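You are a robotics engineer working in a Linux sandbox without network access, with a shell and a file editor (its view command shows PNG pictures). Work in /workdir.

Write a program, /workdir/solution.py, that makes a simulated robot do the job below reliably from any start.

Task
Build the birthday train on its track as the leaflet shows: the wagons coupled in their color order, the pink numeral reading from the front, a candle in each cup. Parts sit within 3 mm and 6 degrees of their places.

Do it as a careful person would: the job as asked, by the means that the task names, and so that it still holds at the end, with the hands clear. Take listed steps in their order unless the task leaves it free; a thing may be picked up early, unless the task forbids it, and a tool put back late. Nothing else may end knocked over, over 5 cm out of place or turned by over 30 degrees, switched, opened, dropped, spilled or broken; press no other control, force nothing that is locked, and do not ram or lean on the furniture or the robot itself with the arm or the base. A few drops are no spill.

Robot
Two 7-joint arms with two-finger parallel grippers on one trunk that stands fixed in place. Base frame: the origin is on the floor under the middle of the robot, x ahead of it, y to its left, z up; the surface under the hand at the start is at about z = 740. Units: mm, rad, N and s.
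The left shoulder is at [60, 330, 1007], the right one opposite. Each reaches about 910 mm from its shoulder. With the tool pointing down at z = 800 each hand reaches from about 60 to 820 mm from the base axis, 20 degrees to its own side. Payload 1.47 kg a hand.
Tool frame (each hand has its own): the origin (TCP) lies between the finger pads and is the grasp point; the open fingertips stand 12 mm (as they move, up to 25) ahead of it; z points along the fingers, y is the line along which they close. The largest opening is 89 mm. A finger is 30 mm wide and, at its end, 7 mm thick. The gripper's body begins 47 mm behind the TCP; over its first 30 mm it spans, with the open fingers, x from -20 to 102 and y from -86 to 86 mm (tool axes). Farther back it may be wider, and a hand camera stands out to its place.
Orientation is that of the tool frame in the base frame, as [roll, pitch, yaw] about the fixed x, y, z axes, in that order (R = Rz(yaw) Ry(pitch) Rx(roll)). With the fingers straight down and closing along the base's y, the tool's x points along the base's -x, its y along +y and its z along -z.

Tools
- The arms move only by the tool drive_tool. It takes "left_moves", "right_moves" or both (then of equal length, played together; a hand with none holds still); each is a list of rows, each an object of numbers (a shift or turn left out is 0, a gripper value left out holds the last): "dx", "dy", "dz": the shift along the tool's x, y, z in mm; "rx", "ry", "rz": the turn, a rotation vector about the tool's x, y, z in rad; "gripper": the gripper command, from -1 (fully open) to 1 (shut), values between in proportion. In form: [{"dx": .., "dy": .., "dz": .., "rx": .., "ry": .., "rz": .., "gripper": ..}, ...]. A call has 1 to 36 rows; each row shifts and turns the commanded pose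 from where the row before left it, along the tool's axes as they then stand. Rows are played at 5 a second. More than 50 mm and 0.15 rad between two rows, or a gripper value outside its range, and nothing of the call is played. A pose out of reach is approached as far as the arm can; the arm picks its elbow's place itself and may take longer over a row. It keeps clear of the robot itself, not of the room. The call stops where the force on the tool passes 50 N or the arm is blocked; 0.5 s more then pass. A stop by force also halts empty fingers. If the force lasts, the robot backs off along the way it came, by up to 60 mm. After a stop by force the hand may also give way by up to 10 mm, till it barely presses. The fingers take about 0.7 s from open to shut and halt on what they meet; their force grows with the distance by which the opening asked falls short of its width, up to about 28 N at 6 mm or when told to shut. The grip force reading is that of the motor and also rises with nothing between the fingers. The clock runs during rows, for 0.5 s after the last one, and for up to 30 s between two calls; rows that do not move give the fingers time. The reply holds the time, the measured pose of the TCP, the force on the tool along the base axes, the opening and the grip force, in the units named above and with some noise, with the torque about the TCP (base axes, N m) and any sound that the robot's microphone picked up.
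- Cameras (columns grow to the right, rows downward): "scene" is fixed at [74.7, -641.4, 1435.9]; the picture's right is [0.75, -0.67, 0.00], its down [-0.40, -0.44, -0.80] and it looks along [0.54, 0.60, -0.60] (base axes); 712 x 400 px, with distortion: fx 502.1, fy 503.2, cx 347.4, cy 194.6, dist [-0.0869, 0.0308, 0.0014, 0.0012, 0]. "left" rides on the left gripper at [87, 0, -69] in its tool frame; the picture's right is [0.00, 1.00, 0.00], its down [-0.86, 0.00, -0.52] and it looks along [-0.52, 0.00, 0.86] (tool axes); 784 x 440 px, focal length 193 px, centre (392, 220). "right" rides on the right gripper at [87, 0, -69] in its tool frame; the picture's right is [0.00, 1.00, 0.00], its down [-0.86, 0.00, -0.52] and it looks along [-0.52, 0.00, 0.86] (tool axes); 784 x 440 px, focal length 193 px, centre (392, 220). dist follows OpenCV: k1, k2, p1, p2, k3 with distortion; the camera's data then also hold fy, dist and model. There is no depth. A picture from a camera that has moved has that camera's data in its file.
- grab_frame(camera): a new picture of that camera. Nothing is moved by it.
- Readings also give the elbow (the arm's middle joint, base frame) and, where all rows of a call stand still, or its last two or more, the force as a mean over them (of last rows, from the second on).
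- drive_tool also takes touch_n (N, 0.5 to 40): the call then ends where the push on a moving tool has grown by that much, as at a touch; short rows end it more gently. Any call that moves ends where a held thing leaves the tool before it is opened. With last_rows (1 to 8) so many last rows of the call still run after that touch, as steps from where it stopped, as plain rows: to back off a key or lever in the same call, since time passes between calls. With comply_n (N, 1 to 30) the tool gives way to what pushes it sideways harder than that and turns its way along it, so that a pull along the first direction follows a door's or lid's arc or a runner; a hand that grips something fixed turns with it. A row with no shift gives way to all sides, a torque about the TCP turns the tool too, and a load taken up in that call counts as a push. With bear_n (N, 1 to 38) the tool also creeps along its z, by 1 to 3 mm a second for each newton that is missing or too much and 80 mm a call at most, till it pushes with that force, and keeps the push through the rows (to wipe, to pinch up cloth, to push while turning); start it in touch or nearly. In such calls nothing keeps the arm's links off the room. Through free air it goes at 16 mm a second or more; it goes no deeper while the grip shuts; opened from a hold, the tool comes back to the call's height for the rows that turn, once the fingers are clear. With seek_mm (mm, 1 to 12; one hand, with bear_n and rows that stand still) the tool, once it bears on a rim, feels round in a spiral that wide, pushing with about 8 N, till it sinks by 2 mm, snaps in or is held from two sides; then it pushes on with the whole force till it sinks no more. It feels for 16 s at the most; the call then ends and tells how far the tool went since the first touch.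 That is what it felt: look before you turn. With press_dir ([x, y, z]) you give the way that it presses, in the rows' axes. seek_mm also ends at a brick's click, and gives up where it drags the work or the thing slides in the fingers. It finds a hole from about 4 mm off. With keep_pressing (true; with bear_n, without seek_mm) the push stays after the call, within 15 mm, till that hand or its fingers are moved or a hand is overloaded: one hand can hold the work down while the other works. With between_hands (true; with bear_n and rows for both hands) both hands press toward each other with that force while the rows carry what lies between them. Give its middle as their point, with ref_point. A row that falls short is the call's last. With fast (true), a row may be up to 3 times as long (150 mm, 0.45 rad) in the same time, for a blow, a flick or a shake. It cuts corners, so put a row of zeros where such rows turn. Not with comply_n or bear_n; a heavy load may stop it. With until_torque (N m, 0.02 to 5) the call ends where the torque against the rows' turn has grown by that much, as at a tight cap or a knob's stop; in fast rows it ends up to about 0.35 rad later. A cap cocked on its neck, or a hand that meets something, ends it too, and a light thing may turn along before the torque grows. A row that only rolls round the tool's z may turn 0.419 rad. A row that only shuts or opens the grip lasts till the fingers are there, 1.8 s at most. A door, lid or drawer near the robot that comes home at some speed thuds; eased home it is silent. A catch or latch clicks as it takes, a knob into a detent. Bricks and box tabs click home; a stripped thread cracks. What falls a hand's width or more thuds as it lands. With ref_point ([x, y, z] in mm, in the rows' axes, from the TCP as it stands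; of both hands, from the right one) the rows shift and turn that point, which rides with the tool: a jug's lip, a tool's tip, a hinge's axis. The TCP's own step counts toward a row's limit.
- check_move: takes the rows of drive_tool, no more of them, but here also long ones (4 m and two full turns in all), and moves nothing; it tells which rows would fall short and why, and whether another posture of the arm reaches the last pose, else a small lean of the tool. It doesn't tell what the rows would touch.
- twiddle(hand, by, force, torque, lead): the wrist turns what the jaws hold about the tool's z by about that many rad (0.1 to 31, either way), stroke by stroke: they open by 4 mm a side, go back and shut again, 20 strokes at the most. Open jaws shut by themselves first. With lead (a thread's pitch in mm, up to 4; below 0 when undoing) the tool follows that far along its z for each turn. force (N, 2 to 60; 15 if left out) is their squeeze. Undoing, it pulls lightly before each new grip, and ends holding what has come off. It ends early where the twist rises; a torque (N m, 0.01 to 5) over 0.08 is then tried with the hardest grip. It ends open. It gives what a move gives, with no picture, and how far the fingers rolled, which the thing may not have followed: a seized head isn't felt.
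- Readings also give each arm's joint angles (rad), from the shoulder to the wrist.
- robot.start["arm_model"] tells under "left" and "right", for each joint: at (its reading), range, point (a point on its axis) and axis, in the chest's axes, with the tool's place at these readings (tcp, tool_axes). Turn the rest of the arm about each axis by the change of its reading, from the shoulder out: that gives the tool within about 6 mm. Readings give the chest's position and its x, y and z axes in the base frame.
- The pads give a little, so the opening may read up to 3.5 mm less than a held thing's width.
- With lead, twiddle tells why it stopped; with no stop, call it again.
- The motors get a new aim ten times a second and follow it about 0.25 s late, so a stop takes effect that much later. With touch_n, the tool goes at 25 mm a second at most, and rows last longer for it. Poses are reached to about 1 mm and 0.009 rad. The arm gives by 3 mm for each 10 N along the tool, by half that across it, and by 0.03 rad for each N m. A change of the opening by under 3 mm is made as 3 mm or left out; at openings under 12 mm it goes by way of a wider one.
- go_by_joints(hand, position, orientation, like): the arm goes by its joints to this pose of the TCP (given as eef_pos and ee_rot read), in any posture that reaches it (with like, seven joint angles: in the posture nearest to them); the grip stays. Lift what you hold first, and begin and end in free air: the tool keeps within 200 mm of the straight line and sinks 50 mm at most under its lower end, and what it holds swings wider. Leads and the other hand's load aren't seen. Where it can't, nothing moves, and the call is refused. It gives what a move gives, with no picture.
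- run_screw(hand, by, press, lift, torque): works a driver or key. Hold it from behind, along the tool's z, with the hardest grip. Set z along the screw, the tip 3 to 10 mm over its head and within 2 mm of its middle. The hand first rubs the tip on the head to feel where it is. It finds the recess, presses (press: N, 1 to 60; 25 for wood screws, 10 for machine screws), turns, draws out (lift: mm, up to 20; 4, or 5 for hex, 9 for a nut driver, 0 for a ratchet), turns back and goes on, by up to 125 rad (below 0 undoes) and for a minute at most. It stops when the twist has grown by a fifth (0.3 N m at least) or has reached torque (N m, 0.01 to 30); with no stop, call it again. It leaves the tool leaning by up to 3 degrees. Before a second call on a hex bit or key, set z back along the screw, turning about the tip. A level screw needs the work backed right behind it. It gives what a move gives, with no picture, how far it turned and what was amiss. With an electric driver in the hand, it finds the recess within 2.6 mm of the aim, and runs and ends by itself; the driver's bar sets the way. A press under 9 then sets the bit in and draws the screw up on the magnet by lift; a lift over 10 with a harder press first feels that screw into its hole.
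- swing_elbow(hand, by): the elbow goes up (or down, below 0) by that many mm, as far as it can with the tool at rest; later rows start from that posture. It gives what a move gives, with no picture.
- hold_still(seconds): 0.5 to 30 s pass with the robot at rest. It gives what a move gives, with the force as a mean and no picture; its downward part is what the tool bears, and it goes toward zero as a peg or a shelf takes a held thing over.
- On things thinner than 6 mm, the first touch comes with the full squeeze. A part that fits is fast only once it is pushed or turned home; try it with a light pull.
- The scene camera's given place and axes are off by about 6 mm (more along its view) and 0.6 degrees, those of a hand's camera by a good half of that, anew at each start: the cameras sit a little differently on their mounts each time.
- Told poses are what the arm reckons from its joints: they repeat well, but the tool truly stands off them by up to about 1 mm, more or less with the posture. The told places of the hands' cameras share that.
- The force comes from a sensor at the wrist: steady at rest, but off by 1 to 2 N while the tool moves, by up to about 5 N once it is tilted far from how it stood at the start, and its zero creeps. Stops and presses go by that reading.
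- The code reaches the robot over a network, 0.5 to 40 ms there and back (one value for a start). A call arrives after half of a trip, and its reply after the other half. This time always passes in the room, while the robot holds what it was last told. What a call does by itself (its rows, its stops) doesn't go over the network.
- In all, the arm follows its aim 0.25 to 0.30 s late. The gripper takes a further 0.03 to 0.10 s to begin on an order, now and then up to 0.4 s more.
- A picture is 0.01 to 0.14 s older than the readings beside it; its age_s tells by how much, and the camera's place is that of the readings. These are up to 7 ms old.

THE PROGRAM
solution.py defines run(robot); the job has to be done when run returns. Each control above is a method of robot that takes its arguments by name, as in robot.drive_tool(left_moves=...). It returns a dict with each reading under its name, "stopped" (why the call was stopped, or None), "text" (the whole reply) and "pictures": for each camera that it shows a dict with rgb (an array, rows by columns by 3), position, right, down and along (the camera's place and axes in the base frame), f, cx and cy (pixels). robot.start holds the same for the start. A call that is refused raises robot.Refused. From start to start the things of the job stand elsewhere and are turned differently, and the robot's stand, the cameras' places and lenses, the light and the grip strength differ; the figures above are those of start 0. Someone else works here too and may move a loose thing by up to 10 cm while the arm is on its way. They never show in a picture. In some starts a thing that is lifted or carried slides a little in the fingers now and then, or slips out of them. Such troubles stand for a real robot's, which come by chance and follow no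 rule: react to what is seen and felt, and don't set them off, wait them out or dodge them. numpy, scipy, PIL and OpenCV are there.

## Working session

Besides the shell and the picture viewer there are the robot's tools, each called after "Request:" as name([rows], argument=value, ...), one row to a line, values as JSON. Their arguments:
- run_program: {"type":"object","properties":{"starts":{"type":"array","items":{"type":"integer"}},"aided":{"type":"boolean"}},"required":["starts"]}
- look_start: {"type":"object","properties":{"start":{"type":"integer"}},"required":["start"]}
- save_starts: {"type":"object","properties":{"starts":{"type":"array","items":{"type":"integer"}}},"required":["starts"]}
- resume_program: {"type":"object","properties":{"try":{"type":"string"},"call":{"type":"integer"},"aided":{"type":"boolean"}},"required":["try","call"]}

Start 0 reads:
clock: 0.0
left_eef_pos: [488.6, 215.5, 1000.4]
left_ee_rot: [-3.141, 0.0, -3.142]
left_force: [0.0, 0.0, 0.0]
left_torque: [0.0, 0.0, 0.0]
left_finger_gap: 88.8
left_grasp_force: 0.0
left_joint angles: [1.775, -0.552, -1.269, 2.032, -0.543, 1.33, -2.443]
left_elbow: [138.0, 456.9, 1264.9]
right_eef_pos: [377.9, -103.9, 1066.2]
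right_ee_rot: [3.138, 0.002, 3.14]
right_force: [0.0, 0.0, 0.0]
right_torque: [0.0, 0.0, 0.0]
right_finger_gap: 88.8
right_grasp_force: 0.1
right_joint angles: [0.846, -0.311, -0.194, 2.068, -0.059, 1.375, -2.468]
right_elbow: [41.0, -367.0, 1301.8]
chest position: [-0.0, 0.2, 1007.1]
chest axes: [[1.0, 0.0, 0.0], [0.0, 1.0, 0.0], [0.0, 0.0, 1.0]]
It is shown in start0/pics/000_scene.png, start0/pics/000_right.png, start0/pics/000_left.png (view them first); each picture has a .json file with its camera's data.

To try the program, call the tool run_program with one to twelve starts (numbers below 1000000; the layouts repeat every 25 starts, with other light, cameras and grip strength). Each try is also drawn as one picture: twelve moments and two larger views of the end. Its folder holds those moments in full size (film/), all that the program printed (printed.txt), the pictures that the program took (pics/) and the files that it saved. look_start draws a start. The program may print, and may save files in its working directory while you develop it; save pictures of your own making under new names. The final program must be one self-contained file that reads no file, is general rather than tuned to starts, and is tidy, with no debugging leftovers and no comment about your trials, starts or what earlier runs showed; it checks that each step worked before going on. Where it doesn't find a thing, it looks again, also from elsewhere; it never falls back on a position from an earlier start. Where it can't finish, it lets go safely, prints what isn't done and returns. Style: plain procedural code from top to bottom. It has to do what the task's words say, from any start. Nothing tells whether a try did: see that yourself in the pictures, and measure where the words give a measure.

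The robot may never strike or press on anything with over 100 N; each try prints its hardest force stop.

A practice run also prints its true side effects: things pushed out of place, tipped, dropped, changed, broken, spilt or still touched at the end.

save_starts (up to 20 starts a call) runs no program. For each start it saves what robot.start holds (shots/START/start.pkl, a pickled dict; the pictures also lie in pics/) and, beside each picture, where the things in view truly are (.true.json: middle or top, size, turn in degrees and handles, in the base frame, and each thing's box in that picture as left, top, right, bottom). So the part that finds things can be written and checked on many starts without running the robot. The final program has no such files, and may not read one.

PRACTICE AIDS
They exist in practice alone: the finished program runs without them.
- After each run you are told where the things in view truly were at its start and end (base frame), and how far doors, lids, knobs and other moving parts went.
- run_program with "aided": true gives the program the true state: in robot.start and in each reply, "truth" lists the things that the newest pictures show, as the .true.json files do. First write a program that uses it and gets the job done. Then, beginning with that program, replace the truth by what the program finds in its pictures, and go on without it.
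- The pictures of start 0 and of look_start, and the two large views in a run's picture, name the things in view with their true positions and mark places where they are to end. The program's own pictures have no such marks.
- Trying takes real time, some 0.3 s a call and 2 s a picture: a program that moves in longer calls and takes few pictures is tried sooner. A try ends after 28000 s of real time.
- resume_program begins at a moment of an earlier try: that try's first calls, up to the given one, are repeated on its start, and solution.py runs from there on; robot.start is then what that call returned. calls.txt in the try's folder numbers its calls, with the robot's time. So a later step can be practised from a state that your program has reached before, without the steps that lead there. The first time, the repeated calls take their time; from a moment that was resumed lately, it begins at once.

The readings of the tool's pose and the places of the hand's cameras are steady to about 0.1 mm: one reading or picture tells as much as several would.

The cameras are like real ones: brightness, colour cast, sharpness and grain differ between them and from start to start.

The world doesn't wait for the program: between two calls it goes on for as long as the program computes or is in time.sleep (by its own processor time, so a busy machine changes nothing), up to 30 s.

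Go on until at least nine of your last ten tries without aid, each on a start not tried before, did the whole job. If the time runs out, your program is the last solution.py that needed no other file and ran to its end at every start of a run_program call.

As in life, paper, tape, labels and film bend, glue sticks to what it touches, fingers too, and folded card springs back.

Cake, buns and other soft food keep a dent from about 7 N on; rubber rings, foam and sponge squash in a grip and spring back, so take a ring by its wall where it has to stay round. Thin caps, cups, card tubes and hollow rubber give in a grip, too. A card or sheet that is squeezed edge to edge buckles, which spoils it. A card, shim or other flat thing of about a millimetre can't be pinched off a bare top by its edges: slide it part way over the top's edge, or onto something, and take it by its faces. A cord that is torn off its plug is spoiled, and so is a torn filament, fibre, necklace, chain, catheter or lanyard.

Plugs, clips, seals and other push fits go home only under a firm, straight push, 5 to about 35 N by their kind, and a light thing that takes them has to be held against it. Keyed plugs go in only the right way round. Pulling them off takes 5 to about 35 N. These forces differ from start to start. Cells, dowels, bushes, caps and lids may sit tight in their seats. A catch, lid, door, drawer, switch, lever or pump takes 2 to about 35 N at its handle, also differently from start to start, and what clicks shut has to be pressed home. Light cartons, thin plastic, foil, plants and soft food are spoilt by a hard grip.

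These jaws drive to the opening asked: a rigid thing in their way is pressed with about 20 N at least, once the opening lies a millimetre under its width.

```bash
cd /workdir; ls -laR . | head -50; cat start0/pics/*.json; nproc; free -g; python3 -c "import cv2, scipy, numpy; print(cv2.__version__, scipy.__version__, numpy.__version__)"
```

```text
.:
total 16
drwxr-xr-x  4 agent agent 4096 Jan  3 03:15 .
drwxr-xr-x 22 root  root  4096 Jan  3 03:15 ..
drwxr-xr-x  2 agent agent 4096 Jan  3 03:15 pics
drwxr-xr-x  3 agent agent 4096 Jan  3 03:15 start0

./pics:
total 8
drwxr-xr-x 2 agent agent 4096 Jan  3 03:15 .
drwxr-xr-x 4 agent agent 4096 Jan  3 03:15 ..

./start0:
total 12
drwxr-xr-x 3 agent agent 4096 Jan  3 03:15 .
drwxr-xr-x 4 agent agent 4096 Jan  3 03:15 ..
drwxr-xr-x 2 agent agent 4096 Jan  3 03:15 pics

./start0/pics:
total 1444
drwxr-xr-x 2 agent agent   4096 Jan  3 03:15 .
drwxr-xr-x 3 agent agent   4096 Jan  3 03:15 ..
-rw-r--r-- 1 agent agent    192 Jan  1  1970 000_left.json
-rw-r--r-- 1 agent agent 520695 Jan  1  1970 000_left.png
-rw-r--r-- 1 agent agent    192 Jan  1  1970 000_right.json
-rw-r--r-- 1 agent agent 473767 Jan  1  1970 000_right.png
-rw-r--r-- 1 agent agent    272 Jan  1  1970 000_scene.json
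-rw-r--r-- 1 agent agent 455206 Jan  1  1970 000_scene.png
{"position": [401.3, 216.3, 1070.6], "right": [-0.0004, 1.0, -0.0002], "down": [0.8553, 0.0004, 0.5181], "along": [0.5181, -0.0, -0.8553], "f": 192.9, "cx": 392.0, "cy": 220.0, "age_s": 0.035}{"position": [292.8, -104.2, 1135.2], "right": [0.0012, 1.0, 0.003], "down": [0.8541, -0.0026, 0.5201], "along": [0.5201, 0.002, -0.8541], "f": 192.9, "cx": 392.0, "cy": 220.0, "age_s": 0.034}{"position": [74.7, -641.4, 1435.9], "right": [0.7457, -0.6663, 0.0], "down": [-0.3967, -0.444, -0.8034], "along": [0.5353, 0.5991, -0.5954], "f": 502.1, "cx": 347.4, "cy": 194.6, "fy": 503.2, "dist": [-0.0869, 0.0308, 0.0014, 0.0012, 0], "model": "radial", "age_s": 0.09}2
               total        used        free      shared  buff/cache   available
Mem:               3           0           3           0           0           3
Swap:              0           0           0
4.12.0 1.16.1 2.3.5
```

View /workdir/start0/pics/000_scene.png

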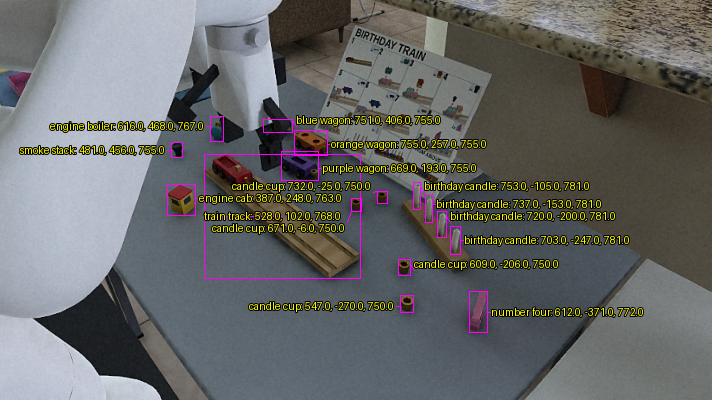

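View /workdir/start0/pics/000_right.png

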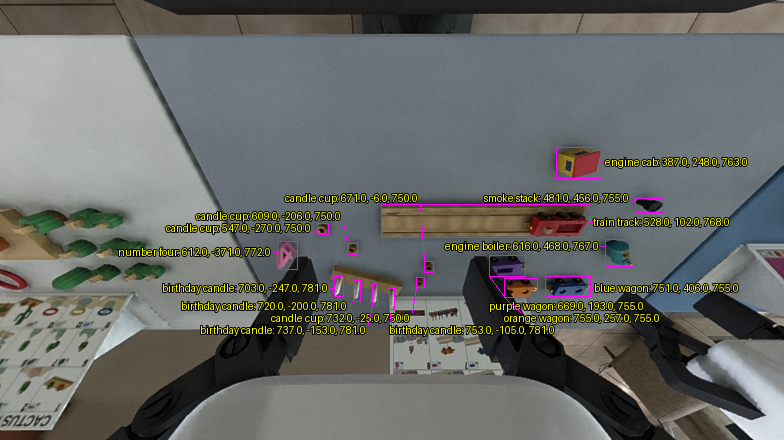

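View /workdir/start0/pics/000_left.png

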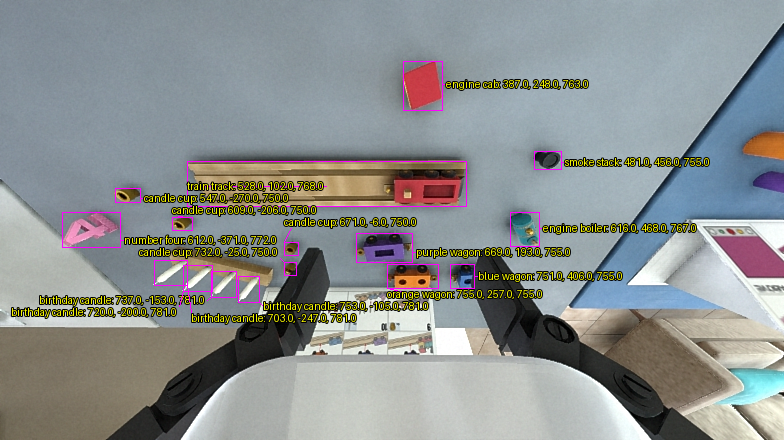

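Request:
save_starts(starts=[0,1,2,3,4,5,6,7,8,9,10,11])

```text
shots/0: start.pkl, pics/000_scene.true.json, pics/000_right.true.json, pics/000_left.true.json
shots/1: start.pkl, pics/000_scene.true.json, pics/000_right.true.json, pics/000_left.true.json
shots/2: start.pkl, pics/000_scene.true.json, pics/000_right.true.json, pics/000_left.true.json
shots/3: start.pkl, pics/000_scene.true.json, pics/000_right.true.json, pics/000_left.true.json
shots/4: start.pkl, pics/000_scene.true.json, pics/000_right.true.json, pics/000_left.true.json
shots/5: start.pkl, pics/000_scene.true.json, pics/000_right.true.json, pics/000_left.true.json
shots/6: start.pkl, pics/000_scene.true.json, pics/000_right.true.json, pics/000_left.true.json
shots/7: start.pkl, pics/000_scene.true.json, pics/000_right.true.json, pics/000_left.true.json
shots/8: start.pkl, pics/000_scene.true.json, pics/000_right.true.json, pics/000_left.true.json
shots/9: start.pkl, pics/000_scene.true.json, pics/000_right.true.json, pics/000_left.true.json
shots/10: start.pkl, pics/000_scene.true.json, pics/000_right.true.json, pics/000_left.true.json
shots/11: start.pkl, pics/000_scene.true.json, pics/000_right.true.json, pics/000_left.true.json
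```

Request:
look_start(start=1)

```text
clock: 0.0
left_eef_pos: [434.3, 160.7, 1037.4]
left_ee_rot: [3.142, 0.0, -3.141]
left_force: [0.0, 0.0, 0.0]
left_torque: [0.0, 0.0, 0.0]
left_finger_gap: 88.9
left_grasp_force: 0.1
left_joint angles: [0.695, -0.239, -0.241, 2.08, -0.059, 1.292, -2.665]
left_elbow: [52.9, 352.0, 1304.1]
right_eef_pos: [431.9, -166.6, 1003.0]
right_ee_rot: [-3.141, 0.0, -3.14]
right_force: [0.0, 0.0, 0.0]
right_torque: [0.0, 0.0, 0.0]
right_finger_gap: 88.9
right_grasp_force: 0.0
right_joint angles: [1.445, -0.403, -0.899, 2.171, -0.33, 1.246, -2.447]
right_elbow: [90.1, -419.0, 1288.9]
chest position: [-0.1, -0.0, 1007.1]
chest axes: [[1.0, 0.0004, 0.0], [-0.0004, 1.0, 0.0], [0.0, 0.0, 1.0]]
pictures: runs/002_start1/pics/000_scene.png, runs/002_start1/pics/000_right.png, runs/002_start1/pics/000_left.png
```

```bash
cd /workdir; cat shots/0/pics/000_scene.true.json; echo; python3 -c "
import pickle
d=pickle.load(open('shots/0/start.pkl','rb'))
for k,v in d.items():
    if k=='pictures':
        for c,p in v.items(): print(c,{a:(b if a!='rgb' else b.shape) for a,b in p.items()})
    else: print(k,v)
"
```

```text
{"time_s": 0.0, "things": [{"name": "train track", "centre": [528.0, 102.0, 768.0], "size": [460.0, 80.0, 56.0], "yaw": -90.0, "tilt": 0, "foot_top_z": [740.0, 796.0], "box": [204, 154, 360, 278]}, {"name": "engine boiler", "centre": [616.0, 468.0, 767.0], "size": [62.0, 32.0, 54.0], "yaw": -146.0, "tilt": 0, "foot_top_z": [740.0, 793.0], "box": [210, 116, 223, 141]}, {"name": "smoke stack", "centre": [481.0, 456.0, 755.0], "size": [25.0, 25.0, 31.0], "yaw": -81.0, "tilt": 0, "foot_top_z": [740.0, 771.0], "box": [171, 142, 182, 157]}, {"name": "engine cab", "centre": [387.0, 248.0, 763.0], "size": [40.0, 40.0, 47.0], "yaw": -161.0, "tilt":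 0, "foot_top_z": [740.0, 787.0], "box": [167, 184, 195, 215]}, {"name": "purple wagon", "centre": [669.0, 193.0, 755.0], "size": [118.0, 53.0, 30.0], "yaw": 96.0, "tilt": 0, "foot_top_z": [740.0, 770.0], "box": [281, 151, 318, 180]}, {"name": "blue wagon", "centre": [751.0, 406.0, 755.0], "size": [118.0, 53.0, 30.0], "yaw": -85.0, "tilt": 0, "foot_top_z": [740.0, 770.0], "box": [263, 119, 292, 132]}, {"name": "orange wagon", "centre": [755.0, 257.0, 755.0], "size": [118.0, 53.0, 30.0], "yaw": -88.0, "tilt": 0, "foot_top_z": [740.0, 770.0], "box": [294, 130, 327, 155]}, {"name": "number four", "centre": [612.0, -371.0, 772.0], "size": [40.0, 16.0, 64.0], "yaw": 24.0, "tilt": 0, "foot_top_z": [740.0, 804.0], "box": [469, 291, 487, 332]}, {"name": "candle cup", "centre": [732.0, -25.0, 750.0], "size": [22.0, 22.0, 20.0], "yaw": -101.0, "tilt": 0, "foot_top_z": [740.0, 760.0], "box": [377, 191, 387, 203]}, {"name": "birthday candle", "centre": [753.0, -105.0, 781.0], "size": [12.0, 12.0, 70.0], "yaw": -110.0, "tilt": 0, "foot_top_z": [746.0, 816.0], "box": [413, 182, 420, 209]}, {"name": "candle cup", "centre": [671.0, -6.0, 750.0], "size": [22.0, 22.0, 20.0], "yaw": -74.0, "tilt": 0, "foot_top_z": [740.0, 760.0], "box": [351, 198, 361, 211]}, {"name": "birthday candle", "centre": [737.0, -153.0, 781.0], "size": [12.0, 12.0, 70.0], "yaw": -110.0, "tilt": 0, "foot_top_z": [746.0, 816.0], "box": [425, 195, 432, 222]}, {"name": "candle cup", "centre": [609.0, -206.0, 750.0], "size": [22.0, 22.0, 20.0], "yaw": -95.0, "tilt": 0, "foot_top_z": [740.0, 760.0], "box": [398, 259, 410, 275]}, {"name": "birthday candle", "centre": [720.0, -200.0, 781.0], "size": [12.0, 12.0, 70.0], "yaw": -110.0, "tilt": 0, "foot_top_z": [746.0, 816.0], "box": [437, 211, 446, 237]}, {"name": "candle cup",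 "centre": [547.0, -270.0, 750.0], "size": [22.0, 22.0, 20.0], "yaw": -71.0, "tilt": 0, "foot_top_z": [740.0, 760.0], "box": [400, 295, 413, 312]}, {"name": "birthday candle", "centre": [703.0, -247.0, 781.0], "size": [12.0, 12.0, 70.0], "yaw": -110.0, "tilt": 0, "foot_top_z": [746.0, 816.0], "box": [450, 226, 460, 254]}]}
stopped None
text clock: 0.0
left_eef_pos: [488.6, 215.5, 1000.4]
left_ee_rot: [-3.141, 0.0, -3.142]
left_force: [0.0, 0.0, 0.0]
left_torque: [0.0, 0.0, 0.0]
left_finger_gap: 88.8
left_grasp_force: 0.0
left_joint angles: [1.775, -0.552, -1.269, 2.032, -0.543, 1.33, -2.443]
left_elbow: [138.0, 456.9, 1264.9]
right_eef_pos: [377.9, -103.9, 1066.2]
right_ee_rot: [3.138, 0.002, 3.14]
right_force: [0.0, 0.0, 0.0]
right_torque: [0.0, 0.0, 0.0]
right_finger_gap: 88.8
right_grasp_force: 0.1
right_joint angles: [0.846, -0.311, -0.194, 2.068, -0.059, 1.375, -2.468]
right_elbow: [41.0, -367.0, 1301.8]
chest position: [-0.0, 0.2, 1007.1]
chest axes: [[1.0, 0.0, 0.0], [0.0, 1.0, 0.0], [0.0, 0.0, 1.0]]
clock 0.0
left_eef_pos [488.6, 215.5, 1000.4]
left_ee_rot [-3.141, 0.0, -3.142]
left_force [0.0, 0.0, 0.0]
left_torque [0.0, 0.0, 0.0]
left_finger_gap 88.8
left_grasp_force 0.0
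left_joint angles [1.775, -0.552, -1.269, 2.032, -0.543, 1.33, -2.443]
left_elbow [138.0, 456.9, 1264.9]
right_eef_pos [377.9, -103.9, 1066.2]
right_ee_rot [3.138, 0.002, 3.14]
right_force [0.0, 0.0, 0.0]
right_torque [0.0, 0.0, 0.0]
right_finger_gap 88.8
right_grasp_force 0.1
right_joint angles [0.846, -0.311, -0.194, 2.068, -0.059, 1.375, -2.468]
right_elbow [41.0, -367.0, 1301.8]
chest position [-0.0, 0.2, 1007.1]
chest axes [[1.0, 0.0, 0.0], [0.0, 1.0, 0.0], [0.0, 0.0, 1.0]]
scene {'position': array([  74.7, -641.4, 1435.9]), 'right': array([ 0.7457, -0.6663,  0.    ]), 'down': array([-0.3967, -0.444 , -0.8034]), 'along': array([ 0.5353,  0.5991, -0.5954]), 'f': 502.1, 'cx': 347.4, 'cy': 194.6, 'fy': 503.2, 'dist': array([-0.0869,  0.0308,  0.0014,  0.0012,  0.    ]), 'model': 'radial', 'age_s': 0.09, 'rgb': (400, 712, 3)}
right {'position': array([ 292.8, -104.2, 1135.2]), 'right': array([0.0012, 1.    , 0.003 ]), 'down': array([ 0.8541, -0.0026,  0.5201]), 'along': array([ 0.5201,  0.002 , -0.8541]), 'f': 192.9, 'cx': 392.0, 'cy': 220.0, 'age_s': 0.034, 'rgb': (440, 784, 3)}
left {'position': array([ 401.3,  216.3, 1070.6]), 'right': array([-4.e-04,  1.e+00, -2.e-04]), 'down': array([8.553e-01, 4.000e-04, 5.181e-01]), 'along': array([ 0.5181, -0.    , -0.8553]), 'f': 192.9, 'cx': 392.0, 'cy': 220.0, 'age_s': 0.035, 'rgb': (440, 784, 3)}
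arm_model {'left': {'at': [1.77483, -0.55187, -1.2692, 2.03156, -0.54192, 1.32959, -2.44381], 'range': [[-3.05433, 3.05433], [-2.02458, 2.05949], [-3.05433, 3.05433], [-0.05236, 3.15905], [-3.05433, 3.05433], [-1.65806, 3.10669], [-3.05433, 3.05433]], 'point': [[60.0, 330.0, 0.0], [60.0, 330.0, 0.0], [91.1, 480.4, 249.5], [137.5, 457.3, 257.7], [430.3, 264.2, 240.3], [430.3, 264.2, 240.3], [488.6, 215.4, 143.2]], 'axis': [[0.0, 0.0, -1.0], [0.9793, -0.2026, 0.0], [-0.1062, -0.5134, -0.8515], [0.4557, 0.736, -0.5006], [-0.7444, 0.6235, 0.2391], [0.6421, 0.7666, 0.0002], [0.0001, -0.0004, 1.0]], 'slides': [False, False, False, False, False, False, False], 'tcp': [488.5, 215.5, -6.6], 'tool_axes': [[-1.0, -0.0004, 0.0001], [-0.0004, 1.0, 0.0004], [-0.0001, 0.0004, -1.0]]}, 'right': {'at': [0.84596, -0.31137, -0.19391, 2.06787, -0.05882, 1.37619, -2.46772], 'range': [[-3.05433, 3.05433], [-2.02458, 2.05949], [-3.05433, 3.05433], [-0.05236, 3.15905], [-3.05433, 3.05433], [-1.65806, 3.10669], [-3.05433, 3.05433]], 'point': [[60.0, -330.0, 0.0], [60.0, -330.0, 0.0], [0.5, -397.2, 278.9], [40.6, -367.2, 294.7], [318.0, -152.2, 305.7], [318.0, -152.2, 305.7], [377.7, -104.5, 209.0]], 'axis': [[0.0, 0.0, 1.0], [-0.7486, 0.663, 0.0], [-0.2031, -0.2294, 0.9519], [-0.613, 0.7879, 0.059], [0.768, 0.6117, -0.1896], [-0.6229, 0.7823, 0.0012], [0.0022, 0.0034, -1.0]], 'slides': [False, False, False, False, False, False, False], 'tcp': [378.0, -104.0, 59.2], 'tool_axes': [[-1.0, 0.0014, -0.0022], [0.0014, 1.0, 0.0034], [0.0022, 0.0034, -1.0]]}}
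```

View /workdir/runs/002_start1/pics/000_scene.png

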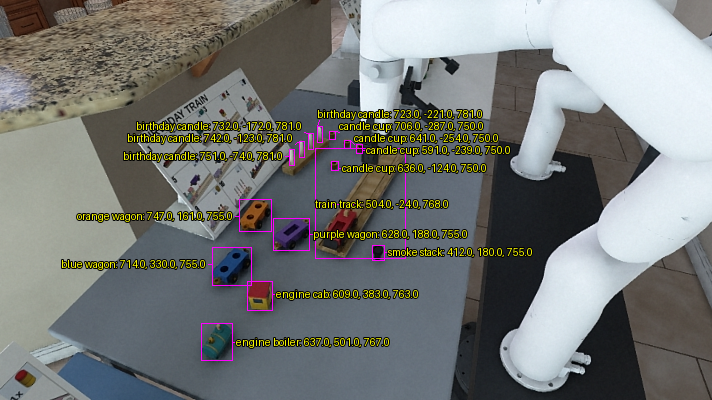

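View /workdir/runs/002_start1/pics/000_left.png

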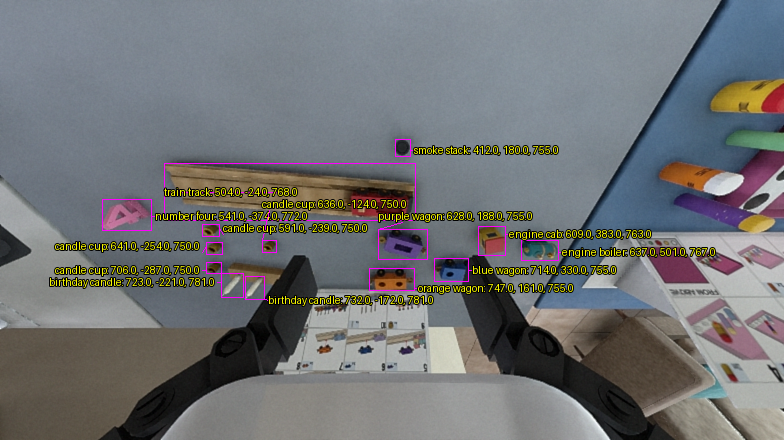

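Request:
save_starts(starts=[12,13,14,15,16,17,18,19,20,21,22,23,24])

```text
shots/12: start.pkl, pics/000_scene.true.json, pics/000_right.true.json, pics/000_left.true.json
shots/13: start.pkl, pics/000_scene.true.json, pics/000_right.true.json, pics/000_left.true.json
shots/14: start.pkl, pics/000_scene.true.json, pics/000_right.true.json, pics/000_left.true.json
shots/15: start.pkl, pics/000_scene.true.json, pics/000_right.true.json, pics/000_left.true.json
shots/16: start.pkl, pics/000_scene.true.json, pics/000_right.true.json, pics/000_left.true.json
shots/17: start.pkl, pics/000_scene.true.json, pics/000_right.true.json, pics/000_left.true.json
shots/18: start.pkl, pics/000_scene.true.json, pics/000_right.true.json, pics/000_left.true.json
shots/19: start.pkl, pics/000_scene.true.json, pics/000_right.true.json, pics/000_left.true.json
shots/20: start.pkl, pics/000_scene.true.json, pics/000_right.true.json, pics/000_left.true.json
shots/21: start.pkl, pics/000_scene.true.json, pics/000_right.true.json, pics/000_left.true.json
shots/22: start.pkl, pics/000_scene.true.json, pics/000_right.true.json, pics/000_left.true.json
shots/23: start.pkl, pics/000_scene.true.json, pics/000_right.true.json, pics/000_left.true.json
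shots/24: start.pkl, pics/000_scene.true.json, pics/000_right.true.json, pics/000_left.true.json
```

```bash
cd /workdir; python3 -c "
import json,glob,pickle
for s in range(25):
    T={}
    for c in ['scene','left','right']:
        for t in json.load(open(f'shots/{s}/pics/000_{c}.true.json'))['things']:
            T[(t['name'],tuple(t['centre']))]=t
    d=pickle.load(open(f'shots/{s}/start.pkl','rb'))
    print('START',s,d['left_eef_pos'],d['right_eef_pos'],d['pictures']['scene']['position'], d['chest position'], d['chest axes'][0], d['pictures']['left']['f'], d['pictures']['right']['f'])
    print('   '+'; '.join(f\"{k[0]} {[int(x) for x in k[1]]} {int(t['yaw'])}\" for k,t in sorted(T.items())))
"
```

```text
START 0 [488.6, 215.5, 1000.4] [377.9, -103.9, 1066.2] [  74.7 -641.4 1435.9] [-0.0, 0.2, 1007.1] [1.0, 0.0, 0.0] 192.9 192.9
   birthday candle [703, -247, 781] -110; birthday candle [720, -200, 781] -110; birthday candle [737, -153, 781] -110; birthday candle [753, -105, 781] -110; blue wagon [751, 406, 755] -85; candle cup [547, -270, 750] -71; candle cup [609, -206, 750] -95; candle cup [671, -6, 750] -74; candle cup [732, -25, 750] -101; engine boiler [616, 468, 767] -146; engine cab [387, 248, 763] -161; number four [612, -371, 772] 24; orange wagon [755, 257, 755] -88; purple wagon [669, 193, 755] 96; smoke stack [481, 456, 755] -81; train track [528, 102, 768] -90
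START 1 [434.3, 160.7, 1037.4] [431.9, -166.6, 1003.0] [ 273.3  799.9 1448.7] [-0.1, -0.0, 1007.1] [1.0, 0.0004, 0.0] 192.9 192.9
   birthday candle [723, -221, 781] -101; birthday candle [732, -172, 781] -101; birthday candle [742, -123, 781] -101; birthday candle [751, -74, 781] -101; blue wagon [714, 330, 755] -96; candle cup [591, -239, 750] 86; candle cup [636, -124, 750] 106; candle cup [641, -254, 750] 113; candle cup [706, -287, 750] -53; engine boiler [637, 501, 767] 90; engine cab [609, 383, 763] 104; number four [541, -374, 772] 15; orange wagon [747, 161, 755] -88; purple wagon [628, 188, 755] 71; smoke stack [412, 180, 755] 172; train track [504, -24, 768] -95
START 2 [425.3, 257.4, 1072.5] [447.1, -119.8, 1001.9] [ 115.  -572.4 1963.1] [0.0, -0.0, 1006.9] [1.0, 0.0, 0.0] 192.9 192.9
   birthday candle [682, -78, 781] -89; birthday candle [683, -128, 781] -89; birthday candle [684, -178, 781] -89; birthday candle [685, -228, 781] -89; blue wagon [712, 445, 755] -86; candle cup [563, -239, 750] 87; candle cup [571, -153, 750] -151; candle cup [600, -309, 750] -75; candle cup [615, -19, 750] -124; engine boiler [584, 419, 767] -93; engine cab [359, 302, 763] 159; number four [643, 190, 772] -108; orange wagon [731, 248, 755] -88; purple wagon [640, 290, 755] -87; smoke stack [642, 533, 755] 38; train track [485, 108, 768] -92
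START 3 [412.6, 209.3, 1038.6] [434.4, -161.7, 1040.7] [ 312.3 -417.3 1635.8] [0.2, -0.1, 1007.0] [1.0, 0.0004, 0.0] 192.9 192.9
   birthday candle [724, -277, 781] -100; birthday candle [733, -228, 781] -100; birthday candle [742, -178, 781] -100; birthday candle [751, -129, 781] -100; blue wagon [610, 360, 755] -66; candle cup [601, -305, 750] 166; candle cup [644, -309, 750] -88; candle cup [651, -51, 750] -68; candle cup [669, -193, 750] 69; engine boiler [421, -14, 767] -159; engine cab [592, 479, 763] 26; number four [377, -260, 772] -25; orange wagon [744, 113, 755] -100; purple wagon [639, 109, 755] -72; smoke stack [702, 394, 755] -114; train track [535, 0, 768] -90
START 4 [374.3, 116.3, 1082.3] [427.9, -175.5, 1010.0] [  49.1 1091.3 1533.1] [0.2, 0.2, 1007.0] [1.0, 0.0004, 0.0] 192.9 192.9
   birthday candle [731, -354, 781] -95; birthday candle [735, -304, 781] -95; birthday candle [739, -254, 781] -95; birthday candle [743, -204, 781] -95; blue wagon [705, 327, 755] -98; candle cup [495, -354, 750] -67; candle cup [516, -285, 750] -76; candle cup [651, -142, 750] -109; candle cup [752, -111, 750] -55; engine boiler [662, 487, 767] 5; engine cab [624, 388, 763] -32; number four [684, -231, 772] -90; orange wagon [736, 179, 755] -90; purple wagon [647, 145, 755] -94; smoke stack [469, 392, 755] 39; train track [524, 103, 768] -99
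START 5 [443.9, 130.7, 1030.6] [416.2, -203.4, 1021.3] [ 175.2 -755.9 1409.8] [0.0, 0.0, 1007.0] [1.0, 0.0004, 0.0] 192.9 192.9
   birthday candle [711, -165, 781] -86; birthday candle [714, -215, 781] -86; birthday candle [718, -265, 781] -86; birthday candle [721, -314, 781] -86; blue wagon [743, 318, 755] -146; candle cup [505, -246, 750] -109; candle cup [548, -323, 750] -59; candle cup [608, -279, 750] -41; candle cup [746, -406, 750] -115; engine boiler [725, 215, 767] 4; engine cab [475, 206, 763] 10; number four [433, -446, 772] -73; orange wagon [745, 121, 755] -92; purple wagon [652, 111, 755] -76; smoke stack [409, 56, 755] 88; train track [460, -76, 768] -178
START 6 [442.3, 136.0, 1037.1] [411.6, -211.8, 1044.7] [ 338.7 -488.1 1664.3] [-0.1, 0.1, 1007.0] [1.0, 0.0004, 0.0] 192.9 192.9
   birthday candle [717, -203, 781] -86; birthday candle [721, -252, 781] -86; birthday candle [724, -302, 781] -86; birthday candle [728, -352, 781] -86; blue wagon [788, 347, 755] 47; candle cup [550, -322, 750] -111; candle cup [561, -402, 750] -52; candle cup [662, -85, 750] -127; candle cup [664, -228, 750] 54; engine boiler [512, 300, 767] -116; engine cab [633, 21, 763] 43; number four [376, -129, 772] 173; orange wagon [741, 167, 755] -95; purple wagon [655, 158, 755] -99; smoke stack [336, 222, 755] -44; train track [540, 2, 768] -91
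START 7 [434.2, 159.5, 1003.6] [403.7, -225.9, 1088.8] [ 197.1 -783.9 1859.4] [-0.0, 0.0, 1007.1] [1.0, 0.0004, 0.0] 192.9 192.9
   birthday candle [681, -278, 781] -99; birthday candle [689, -228, 781] -99; birthday candle [696, -179, 781] -99; birthday candle [704, -129, 781] -99; blue wagon [733, 421, 755] 18; candle cup [560, -332, 750] -64; candle cup [583, -126, 750] -98; candle cup [602, -252, 750] -102; candle cup [720, -356, 750] 119; engine boiler [585, 240, 767] 179; engine cab [700, 322, 763] 77; number four [618, -385, 772] 83; orange wagon [752, 144, 755] -95; purple wagon [633, 96, 755] -105; smoke stack [761, 261, 755] 91; train track [488, -34, 768] -97
START 8 [470.6, 252.8, 984.8] [533.4, -231.2, 990.4] [   5.1 -960.7 2086.1] [-0.0, -0.2, 1007.1] [1.0, 0.0004, 0.0] 192.9 192.9
   birthday candle [733, -88, 781] -90; birthday candle [734, -238, 781] -90; birthday candle [734, -188, 781] -90; birthday candle [734, -138, 781] -90; blue wagon [765, 521, 755] -73; candle cup [541, -196, 750] 18; candle cup [551, -250, 750] -58; candle cup [623, -284, 750] -7; candle cup [694, -22, 750] -124; engine boiler [529, 553, 767] -76; engine cab [677, 269, 763] 176; number four [863, -160, 772] -42; orange wagon [745, 262, 755] -88; purple wagon [577, 165, 755] -73; smoke stack [341, 367, 755] -114; train track [462, 115, 768] -89
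START 9 [443.9, 131.4, 1026.1] [345.6, -610.9, 1026.2] [ 367.   695.4 1473.1] [0.0, 0.0, 1007.2] [1.0, 0.0004, 0.0] 192.9 192.9
   birthday candle [704, -263, 781] -107; birthday candle [719, -215, 781] -107; birthday candle [733, -167, 781] -107; birthday candle [748, -119, 781] -107; blue wagon [670, 326, 755] -161; candle cup [618, -272, 750] -30; candle cup [628, -60, 750] -117; candle cup [630, -213, 750] 104; candle cup [633, -394, 750] 1; engine boiler [429, 178, 767] -113; engine cab [791, 306, 763] -178; number four [875, -350, 772] -64; orange wagon [736, 171, 755] -97; purple wagon [658, 200, 755] -89; smoke stack [411, 360, 755] -22; train track [539, -4, 768] -94
START 10 [438.2, 147.9, 1028.1] [434.1, -159.5, 1022.2] [ 257.3  835.6 1374.4] [-0.1, -0.1, 1007.0] [1.0, 0.0004, 0.0] 192.9 192.9
   birthday candle [707, -305, 781] -115; birthday candle [728, -260, 781] -115; birthday candle [749, -214, 781] -115; birthday candle [770, -169, 781] -115; blue wagon [683, 389, 755] 98; candle cup [564, -269, 750] -29; candle cup [630, -208, 750] 24; candle cup [661, -101, 750] -63; candle cup [717, -86, 750] -102; engine boiler [669, 74, 767] 132; engine cab [441, 424, 763] -147; number four [375, -57, 772] 11; orange wagon [743, 196, 755] 89; purple wagon [639, 237, 755] -138; smoke stack [336, 225, 755] 114; train track [507, 33, 768] -89
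START 11 [592.4, 221.1, 985.3] [416.9, -201.0, 1027.9] [ 328.8 -425.4 1694.9] [-0.0, -0.1, 1007.0] [1.0, 0.0004, 0.0] 192.9 192.9
   birthday candle [730, -35, 781] -85; birthday candle [734, -85, 781] -85; birthday candle [738, -135, 781] -85; birthday candle [742, -185, 781] -85; blue wagon [662, 346, 755] 1; candle cup [530, -231, 750] -100; candle cup [622, -42, 750] -63; candle cup [671, -158, 750] -99; candle cup [688, -264, 750] 21; engine boiler [366, 183, 767] 71; engine cab [729, 274, 763] 162; number four [861, -297, 772] 95; orange wagon [744, 159, 755] -84; purple wagon [650, 222, 755] -81; smoke stack [502, 432, 755] -58; train track [525, 69, 768] -90
START 12 [440.6, 141.9, 1053.3] [399.3, -234.1, 1076.5] [ 253.1  784.1 1423. ] [0.0, 0.1, 1007.1] [1.0, 0.0004, 0.0] 192.9 192.9
   birthday candle [737, -343, 781] -97; birthday candle [743, -293, 781] -97; birthday candle [749, -244, 781] -97; birthday candle [755, -194, 781] -97; blue wagon [777, 393, 755] -67; candle cup [565, -296, 750] -69; candle cup [661, -307, 750] -57; candle cup [705, -113, 750] -112; candle cup [710, -41, 750] -76; engine boiler [393, 305, 767] -137; engine cab [465, 107, 763] 72; number four [765, -82, 772] -176; orange wagon [800, 183, 755] -100; purple wagon [692, 206, 755] -66; smoke stack [664, 459, 755] 157; train track [585, 50, 768] -90
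START 13 [446.7, 119.9, 1013.1] [424.1, -325.1, 1011.7] [ 341.5 -568.9 1643.9] [-0.0, -0.1, 1007.0] [1.0, 0.0004, 0.0] 192.9 192.9
   birthday candle [715, -205, 781] -79; birthday candle [725, -254, 781] -79; birthday candle [734, -303, 781] -79; birthday candle [743, -352, 781] -79; blue wagon [807, 306, 755] -94; candle cup [522, -366, 750] -83; candle cup [604, -309, 750] -59; candle cup [650, -230, 750] -107; candle cup [747, -77, 750] -63; engine boiler [506, 298, 767] -178; engine cab [431, 36, 763] -85; number four [632, -66, 772] -167; orange wagon [713, 40, 755] -127; purple wagon [702, 178, 755] -92; smoke stack [665, 351, 755] 151; train track [535, 0, 768] -90
START 14 [419.5, 195.5, 1010.3] [437.6, -149.7, 997.7] [ 395.2   89.5 1780. ] [-0.0, 0.2, 1006.9] [1.0, 0.0004, 0.0] 192.9 192.9
   birthday candle [678, -115, 781] -84; birthday candle [683, -164, 781] -84; birthday candle [688, -214, 781] -84; birthday candle [693, -264, 781] -84; blue wagon [671, 415, 755] 137; candle cup [568, -277, 750] -76; candle cup [604, -131, 750] -76; candle cup [607, -3, 750] -126; candle cup [685, 48, 750] -76; engine boiler [403, 262, 767] -44; engine cab [517, 413, 763] -87; number four [654, -47, 772] 84; orange wagon [744, 196, 755] -87; purple wagon [658, 220, 755] -83; smoke stack [729, 292, 755] 140; train track [516, 77, 768] -90
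START 15 [384.5, 73.1, 1059.9] [297.6, -652.7, 1022.5] [ 308.4 -916.  1580.9] [-0.1, 0.3, 1007.0] [1.0, 0.0004, 0.0] 192.9 192.9
   birthday candle [700, -231, 781] -76; birthday candle [713, -280, 781] -76; birthday candle [725, -328, 781] -76; birthday candle [738, -377, 781] -76; blue wagon [714, 397, 755] -68; candle cup [593, -443, 750] -28; candle cup [600, -362, 750] -108; candle cup [625, -193, 750] -66; candle cup [627, -282, 750] -91; engine boiler [545, 236, 767] 20; engine cab [358, 199, 763] -28; number four [639, -30, 772] -140; orange wagon [740, 116, 755] -90; purple wagon [654, 105, 755] -85; smoke stack [529, 343, 755] 4; train track [502, -91, 768] -103
START 16 [390.7, 26.8, 1092.0] [375.6, -271.1, 1092.4] [  10.6  834.4 1585.3] [0.2, -0.0, 1007.1] [1.0, 0.0004, 0.0] 192.9 192.9
   birthday candle [703, -278, 781] -84; birthday candle [709, -327, 781] -84; birthday candle [714, -377, 781] -84; birthday candle [720, -427, 781] -84; blue wagon [656, 273, 755] -85; candle cup [579, -388, 750] -126; candle cup [610, -506, 750] 134; candle cup [634, -317, 750] -133; candle cup [736, -209, 750] -120; engine boiler [330, 15, 767] 153; engine cab [711, -108, 763] -13; number four [837, -365, 772] 168; orange wagon [738, 124, 755] -94; purple wagon [648, 84, 755] -89; smoke stack [302, 241, 755] 175; train track [551, -82, 768] -92
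START 17 [410.9, 212.8, 1063.0] [406.7, -221.5, 1056.6] [ 339.6  -26.3 1855. ] [-0.2, 0.0, 1007.0] [1.0, 0.0004, 0.0] 192.9 192.9
   birthday candle [695, -372, 781] -112; birthday candle [714, -326, 781] -112; birthday candle [733, -280, 781] -112; birthday candle [752, -234, 781] -112; blue wagon [712, 392, 755] 20; candle cup [565, -292, 750] -130; candle cup [603, -421, 750] -127; candle cup [618, -186, 750] -96; candle cup [672, -142, 750] -103; engine boiler [444, 292, 767] 89; engine cab [585, 472, 763] 177; number four [362, -248, 772] -34; orange wagon [752, 239, 755] -95; purple wagon [686, 71, 755] -122; smoke stack [596, 302, 755] 29; train track [492, -13, 768] -81
START 18 [416.3, 202.5, 1050.7] [467.9, -216.7, 991.7] [   55.2 -1181.8  2026.1] [0.0, -0.1, 1006.9] [1.0, 0.0004, 0.0] 192.9 192.9
   birthday candle [719, -284, 781] -100; birthday candle [728, -235, 781] -100; birthday candle [737, -186, 781] -100; birthday candle [746, -137, 781] -100; blue wagon [765, 334, 755] -101; candle cup [548, -253, 750] -67; candle cup [582, -302, 750] -150; candle cup [606, -152, 750] -63; candle cup [615, -203, 750] -62; engine boiler [625, 318, 767] -124; engine cab [465, 386, 763] 17; number four [761, -363, 772] -102; orange wagon [752, 123, 755] -95; purple wagon [628, 148, 755] -116; smoke stack [651, 390, 755] 48; train track [496, 66, 768] -86
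START 19 [457.3, 68.8, 983.3] [518.7, -315.8, 1006.9] [ 338.2 -795.1 1435. ] [0.0, 0.1, 1007.0] [1.0, 0.0004, 0.0] 192.9 192.9
   birthday candle [756, -391, 781] -91; birthday candle [757, -341, 781] -91; birthday candle [758, -291, 781] -91; birthday candle [759, -241, 781] -91; blue wagon [665, 326, 755] -85; candle cup [550, -347, 750] -67; candle cup [605, -389, 750] 67; candle cup [625, -253, 750] -74; candle cup [631, -203, 750] -125; engine boiler [479, 316, 767] -30; engine cab [393, 187, 763] -137; number four [612, -446, 772] -19; orange wagon [743, 90, 755] -87; purple wagon [649, 183, 755] -93; smoke stack [592, -27, 755] 177; train track [501, -45, 768] -90
START 20 [426.8, 178.6, 1045.4] [431.4, -168.3, 1050.5] [ 248.6  967.4 1434.2] [-0.0, -0.2, 1007.1] [1.0, 0.0004, 0.0] 192.9 192.9
   birthday candle [710, -152, 781] -91; birthday candle [711, -102, 781] -91; birthday candle [712, -52, 781] -91; birthday candle [712, -2, 781] -91; blue wagon [771, 421, 755] -77; candle cup [493, -195, 750] -102; candle cup [539, -216, 750] -125; candle cup [637, -82, 750] 69; candle cup [694, -271, 750] -179; engine boiler [473, 445, 767] -178; engine cab [367, 171, 763] 1; number four [647, 58, 772] -37; orange wagon [745, 258, 755] -87; purple wagon [655, 330, 755] -108; smoke stack [687, 591, 755] -104; train track [535, 100, 768] -90
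START 21 [435.7, 157.1, 989.4] [405.8, -222.1, 1062.3] [ 193.3 -651.8 1951.2] [0.0, -0.1, 1007.1] [1.0, 0.0004, 0.0] 192.9 192.9
   birthday candle [757, -362, 781] -96; birthday candle [762, -312, 781] -96; birthday candle [768, -263, 781] -96; birthday candle [773, -213, 781] -96; blue wagon [619, 377, 755] -171; candle cup [579, -298, 750] -123; candle cup [603, -225, 750] -40; candle cup [630, -156, 750] -92; candle cup [704, -99, 750] -72; engine boiler [408, 184, 767] -39; engine cab [644, 498, 763] 98; number four [348, -209, 772] -174; orange wagon [745, 141, 755] -92; purple wagon [636, 89, 755] -90; smoke stack [440, 333, 755] -167; train track [541, 41, 768] -92
START 22 [444.0, 130.7, 1020.6] [481.7, -218.5, 989.5] [ 318.5  208.2 1832.3] [0.0, -0.1, 1007.0] [1.0, 0.0004, 0.0] 192.9 192.9
   birthday candle [675, -226, 781] -89; birthday candle [676, -276, 781] -89; birthday candle [677, -326, 781] -89; birthday candle [678, -376, 781] -89; blue wagon [675, 343, 755] -93; candle cup [567, -296, 750] -95; candle cup [601, -348, 750] 116; candle cup [701, -96, 750] -53; candle cup [725, -151, 750] -57; engine boiler [709, 38, 767] 73; engine cab [528, 284, 763] 57; number four [562, -396, 772] -32; orange wagon [758, 199, 755] -97; purple wagon [674, 163, 755] -87; smoke stack [639, 503, 755] -45; train track [529, -28, 768] -84
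START 23 [527.1, 202.3, 988.9] [336.0, -621.0, 1009.2] [ 259.4 -868.4 1531.2] [0.1, 0.0, 1006.9] [1.0, 0.0004, 0.0] 192.9 192.9
   birthday candle [682, -142, 781] -88; birthday candle [683, -192, 781] -88; birthday candle [685, -242, 781] -88; birthday candle [687, -292, 781] -88; blue wagon [619, 456, 755] 139; candle cup [525, -335, 750] -102; candle cup [599, -282, 750] 154; candle cup [609, -154, 750] -96; candle cup [622, -222, 750] -108; engine boiler [792, 305, 767] -122; engine cab [617, 324, 763] -124; number four [676, -369, 772] -116; orange wagon [754, 157, 755] -101; purple wagon [655, 200, 755] -84; smoke stack [343, 178, 755] -162; train track [531, -16, 768] -93
START 24 [442.1, 138.8, 1054.0] [402.5, -227.1, 1044.6] [ 383.9 -458.4 1678. ] [0.1, 0.0, 1007.0] [1.0, 0.0004, 0.0] 192.9 192.9
   birthday candle [739, -331, 781] -102; birthday candle [749, -282, 781] -102; birthday candle [759, -233, 781] -102; birthday candle [770, -184, 781] -102; blue wagon [721, 396, 755] -79; candle cup [555, -224, 750] -114; candle cup [564, -373, 750] -112; candle cup [679, -96, 750] 39; candle cup [684, -210, 750] -103; engine boiler [582, 474, 767] 84; engine cab [447, 334, 763] -141; number four [786, -89, 772] -71; orange wagon [757, 95, 755] -123; purple wagon [751, 243, 755] -81; smoke stack [531, 317, 755] -14; train track [586, 40, 768] -92
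```

```bash
cd /workdir; mkdir -p view; python3 -c "
import cv2,numpy as np
for k in range(3):
    ims=[cv2.imread(f'shots/{s}/pics/000_scene.png') for s in range(9*k,min(25,9*k+9))]
    print([i.shape for i in ims])
    ims=[cv2.resize(i,(640,360)) for i in ims]
    while len(ims)<9: ims.append(ims[0]*0)
    cv2.imwrite(f'view/sc{k}.png',np.vstack([np.hstack(ims[3*i:3*i+3]) for i in range(3)]))
"
```

```text
[(400, 712, 3), (400, 712, 3), (400, 712, 3), (400, 712, 3), (400, 712, 3), (400, 712, 3), (400, 712, 3), (400, 712, 3), (400, 712, 3)]
[(400, 712, 3), (400, 712, 3), (400, 712, 3), (400, 712, 3), (400, 712, 3), (400, 712, 3), (400, 712, 3), (400, 712, 3), (400, 712, 3)]
[(400, 712, 3), (400, 712, 3), (400, 712, 3), (400, 712, 3), (400, 712, 3), (400, 712, 3), (400, 712, 3)]
```

View /workdir/view/sc0.png

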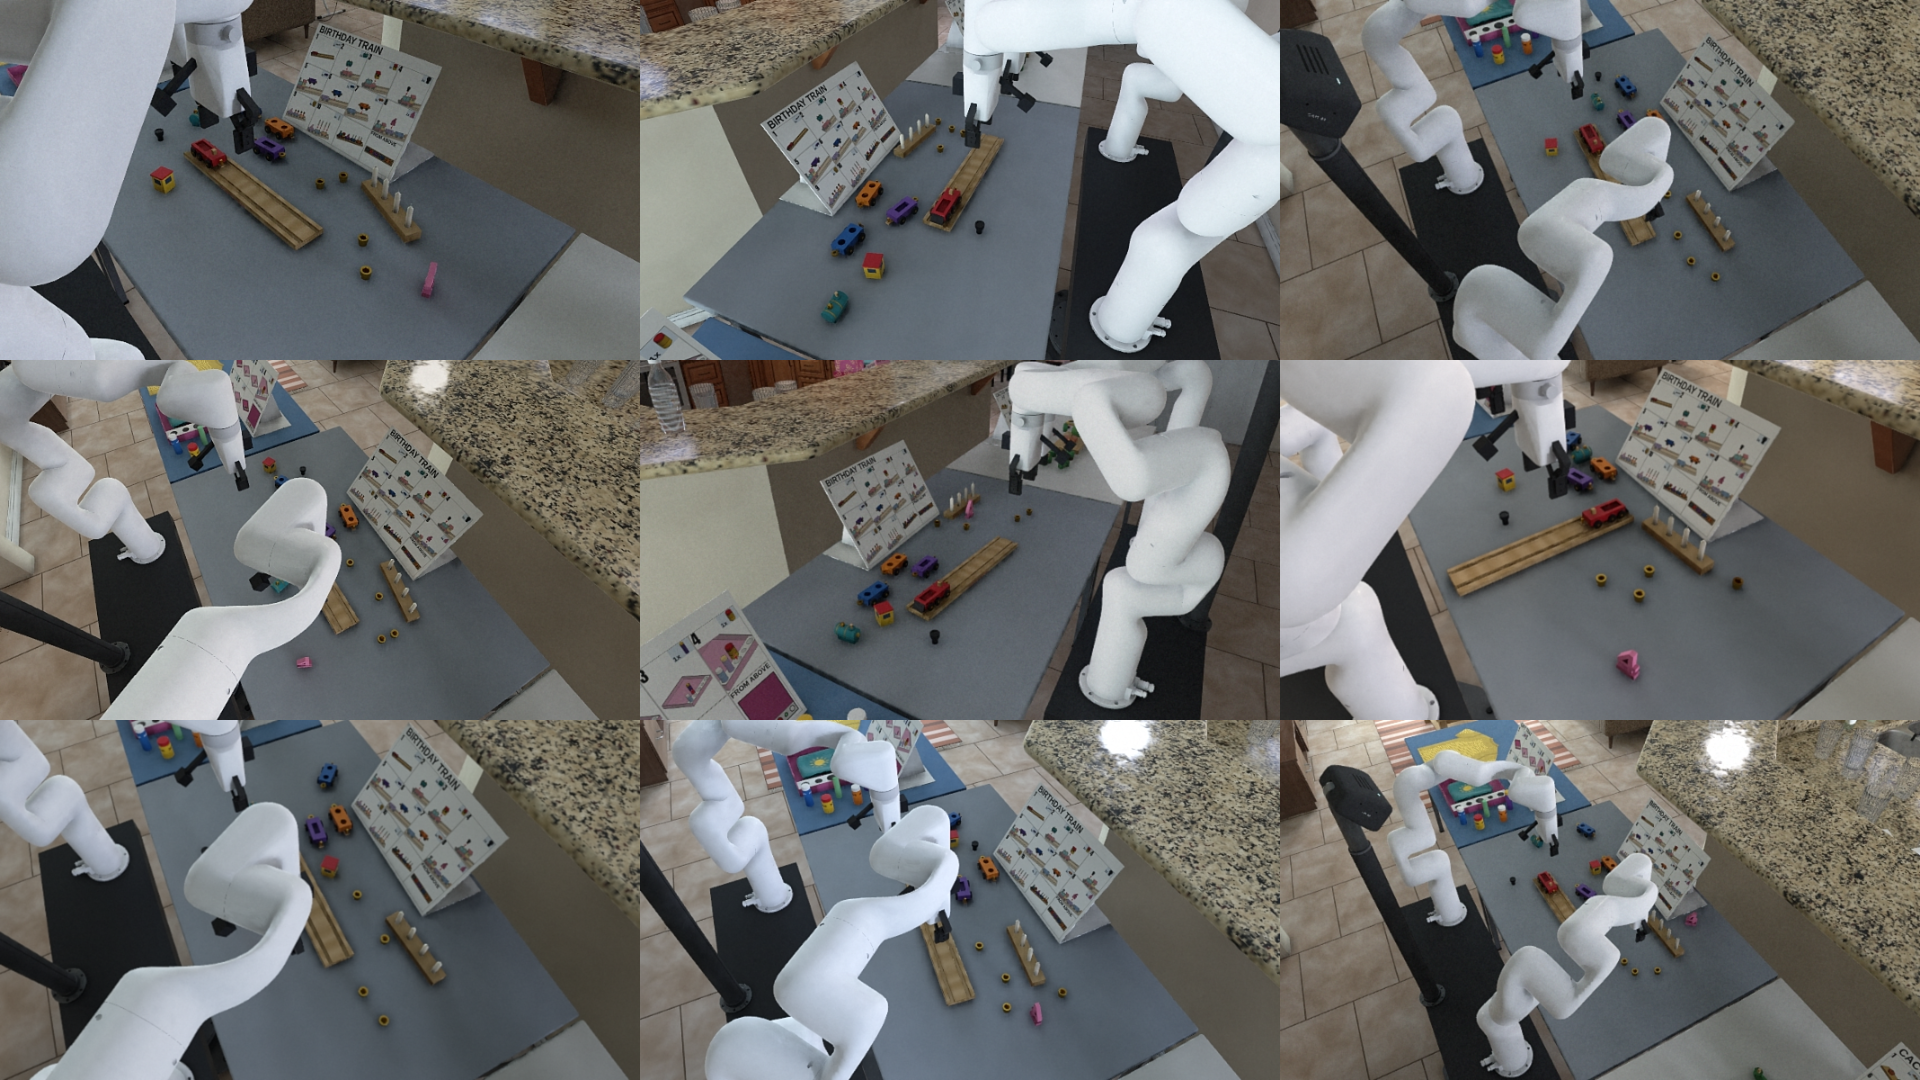

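```bash
cd /workdir; cat > lib0.py <<'EOF'
import numpy as np, pickle, time
from scipy.spatial.transform import Rotation as Rot
def rpy(e): return Rot.from_euler('xyz', e).as_matrix()
def down(yaw=0., pitch=0.):
    "yaw=0: camera on the robot's side"
    return Rot.from_euler('z', yaw, degrees=True).as_matrix() @ Rot.from_euler('y', -pitch, degrees=True).as_matrix() @ np.diag([-1., 1, -1])
class Arm:
    def __init__(s, robot):
        s.r = robot; s.last = robot.start; s.log=[]
    def pose(s, h):
        return np.array(s.last[h+'_eef_pos']), rpy(s.last[h+'_ee_rot'])
    def rows(s, h, p, R, step=45., grip=None):
        p0, R0 = s.pose(h)
        p = np.array(p, float)
        rv = Rot.from_matrix(R0.T @ R).as_rotvec()
        n = int(max(1, np.ceil(np.linalg.norm(p-p0)/step), np.ceil(np.linalg.norm(rv)/0.14)))
        rows = []
        for i in range(n):
            Ri = R0 @ Rot.from_rotvec(rv*i/n).as_matrix()
            d = Ri.T @ (p-p0)/n
            row = dict(dx=d[0], dy=d[1], dz=d[2], rx=rv[0]/n, ry=rv[1]/n, rz=rv[2]/n)
            row = {k: float(v) for k, v in row.items()}
            if grip is not None: row['gripper'] = grip
            rows.append(row)
        return rows
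    def move(s, h, p, R, step=45., grip=None, **kw):
        rows = s.rows(h, p, R, step, grip)
        for i in range(0, len(rows), 36):
            s.last = s.r.drive_tool(**{h+'_moves': rows[i:i+36]}, **kw)
        q, Q = s.pose(h)
        print('move', h, np.round(p,1), 'err', np.round(q-p,2), np.round(Rot.from_matrix(Q@R.T).as_rotvec(),4), s.last['stopped'], s.last['clock'], list(s.last.get('pictures',{})))
        return s.last
    def snap(s, h):
        r = s.r.grab_frame(camera=h)
        s.log.append(r)
        return r
EOF
cat > solution.py <<'EOF'
import sys, os
sys.path.insert(0, '/workdir')
from lib0 import *
def run(robot):
    print(os.getcwd())
    a = Arm(robot)
    a.move('right', [400,-300,1060], down())
    print(a.last['text'])
    r = a.snap('scene'); print(r.keys()); print(r['text'])
    a.move('left', [650,70,1000], down(0,20))
    r = a.snap('left')
    a.move('left', [720,70,930], down(0,20))
    r = a.snap('left')
    a.move('left', [740,70,960], down(0,60))
    r = a.snap('left')
    r = a.snap('scene')
    pickle.dump(a.log, open('log.pkl','wb'))
EOF
```

```text
(no output)
```

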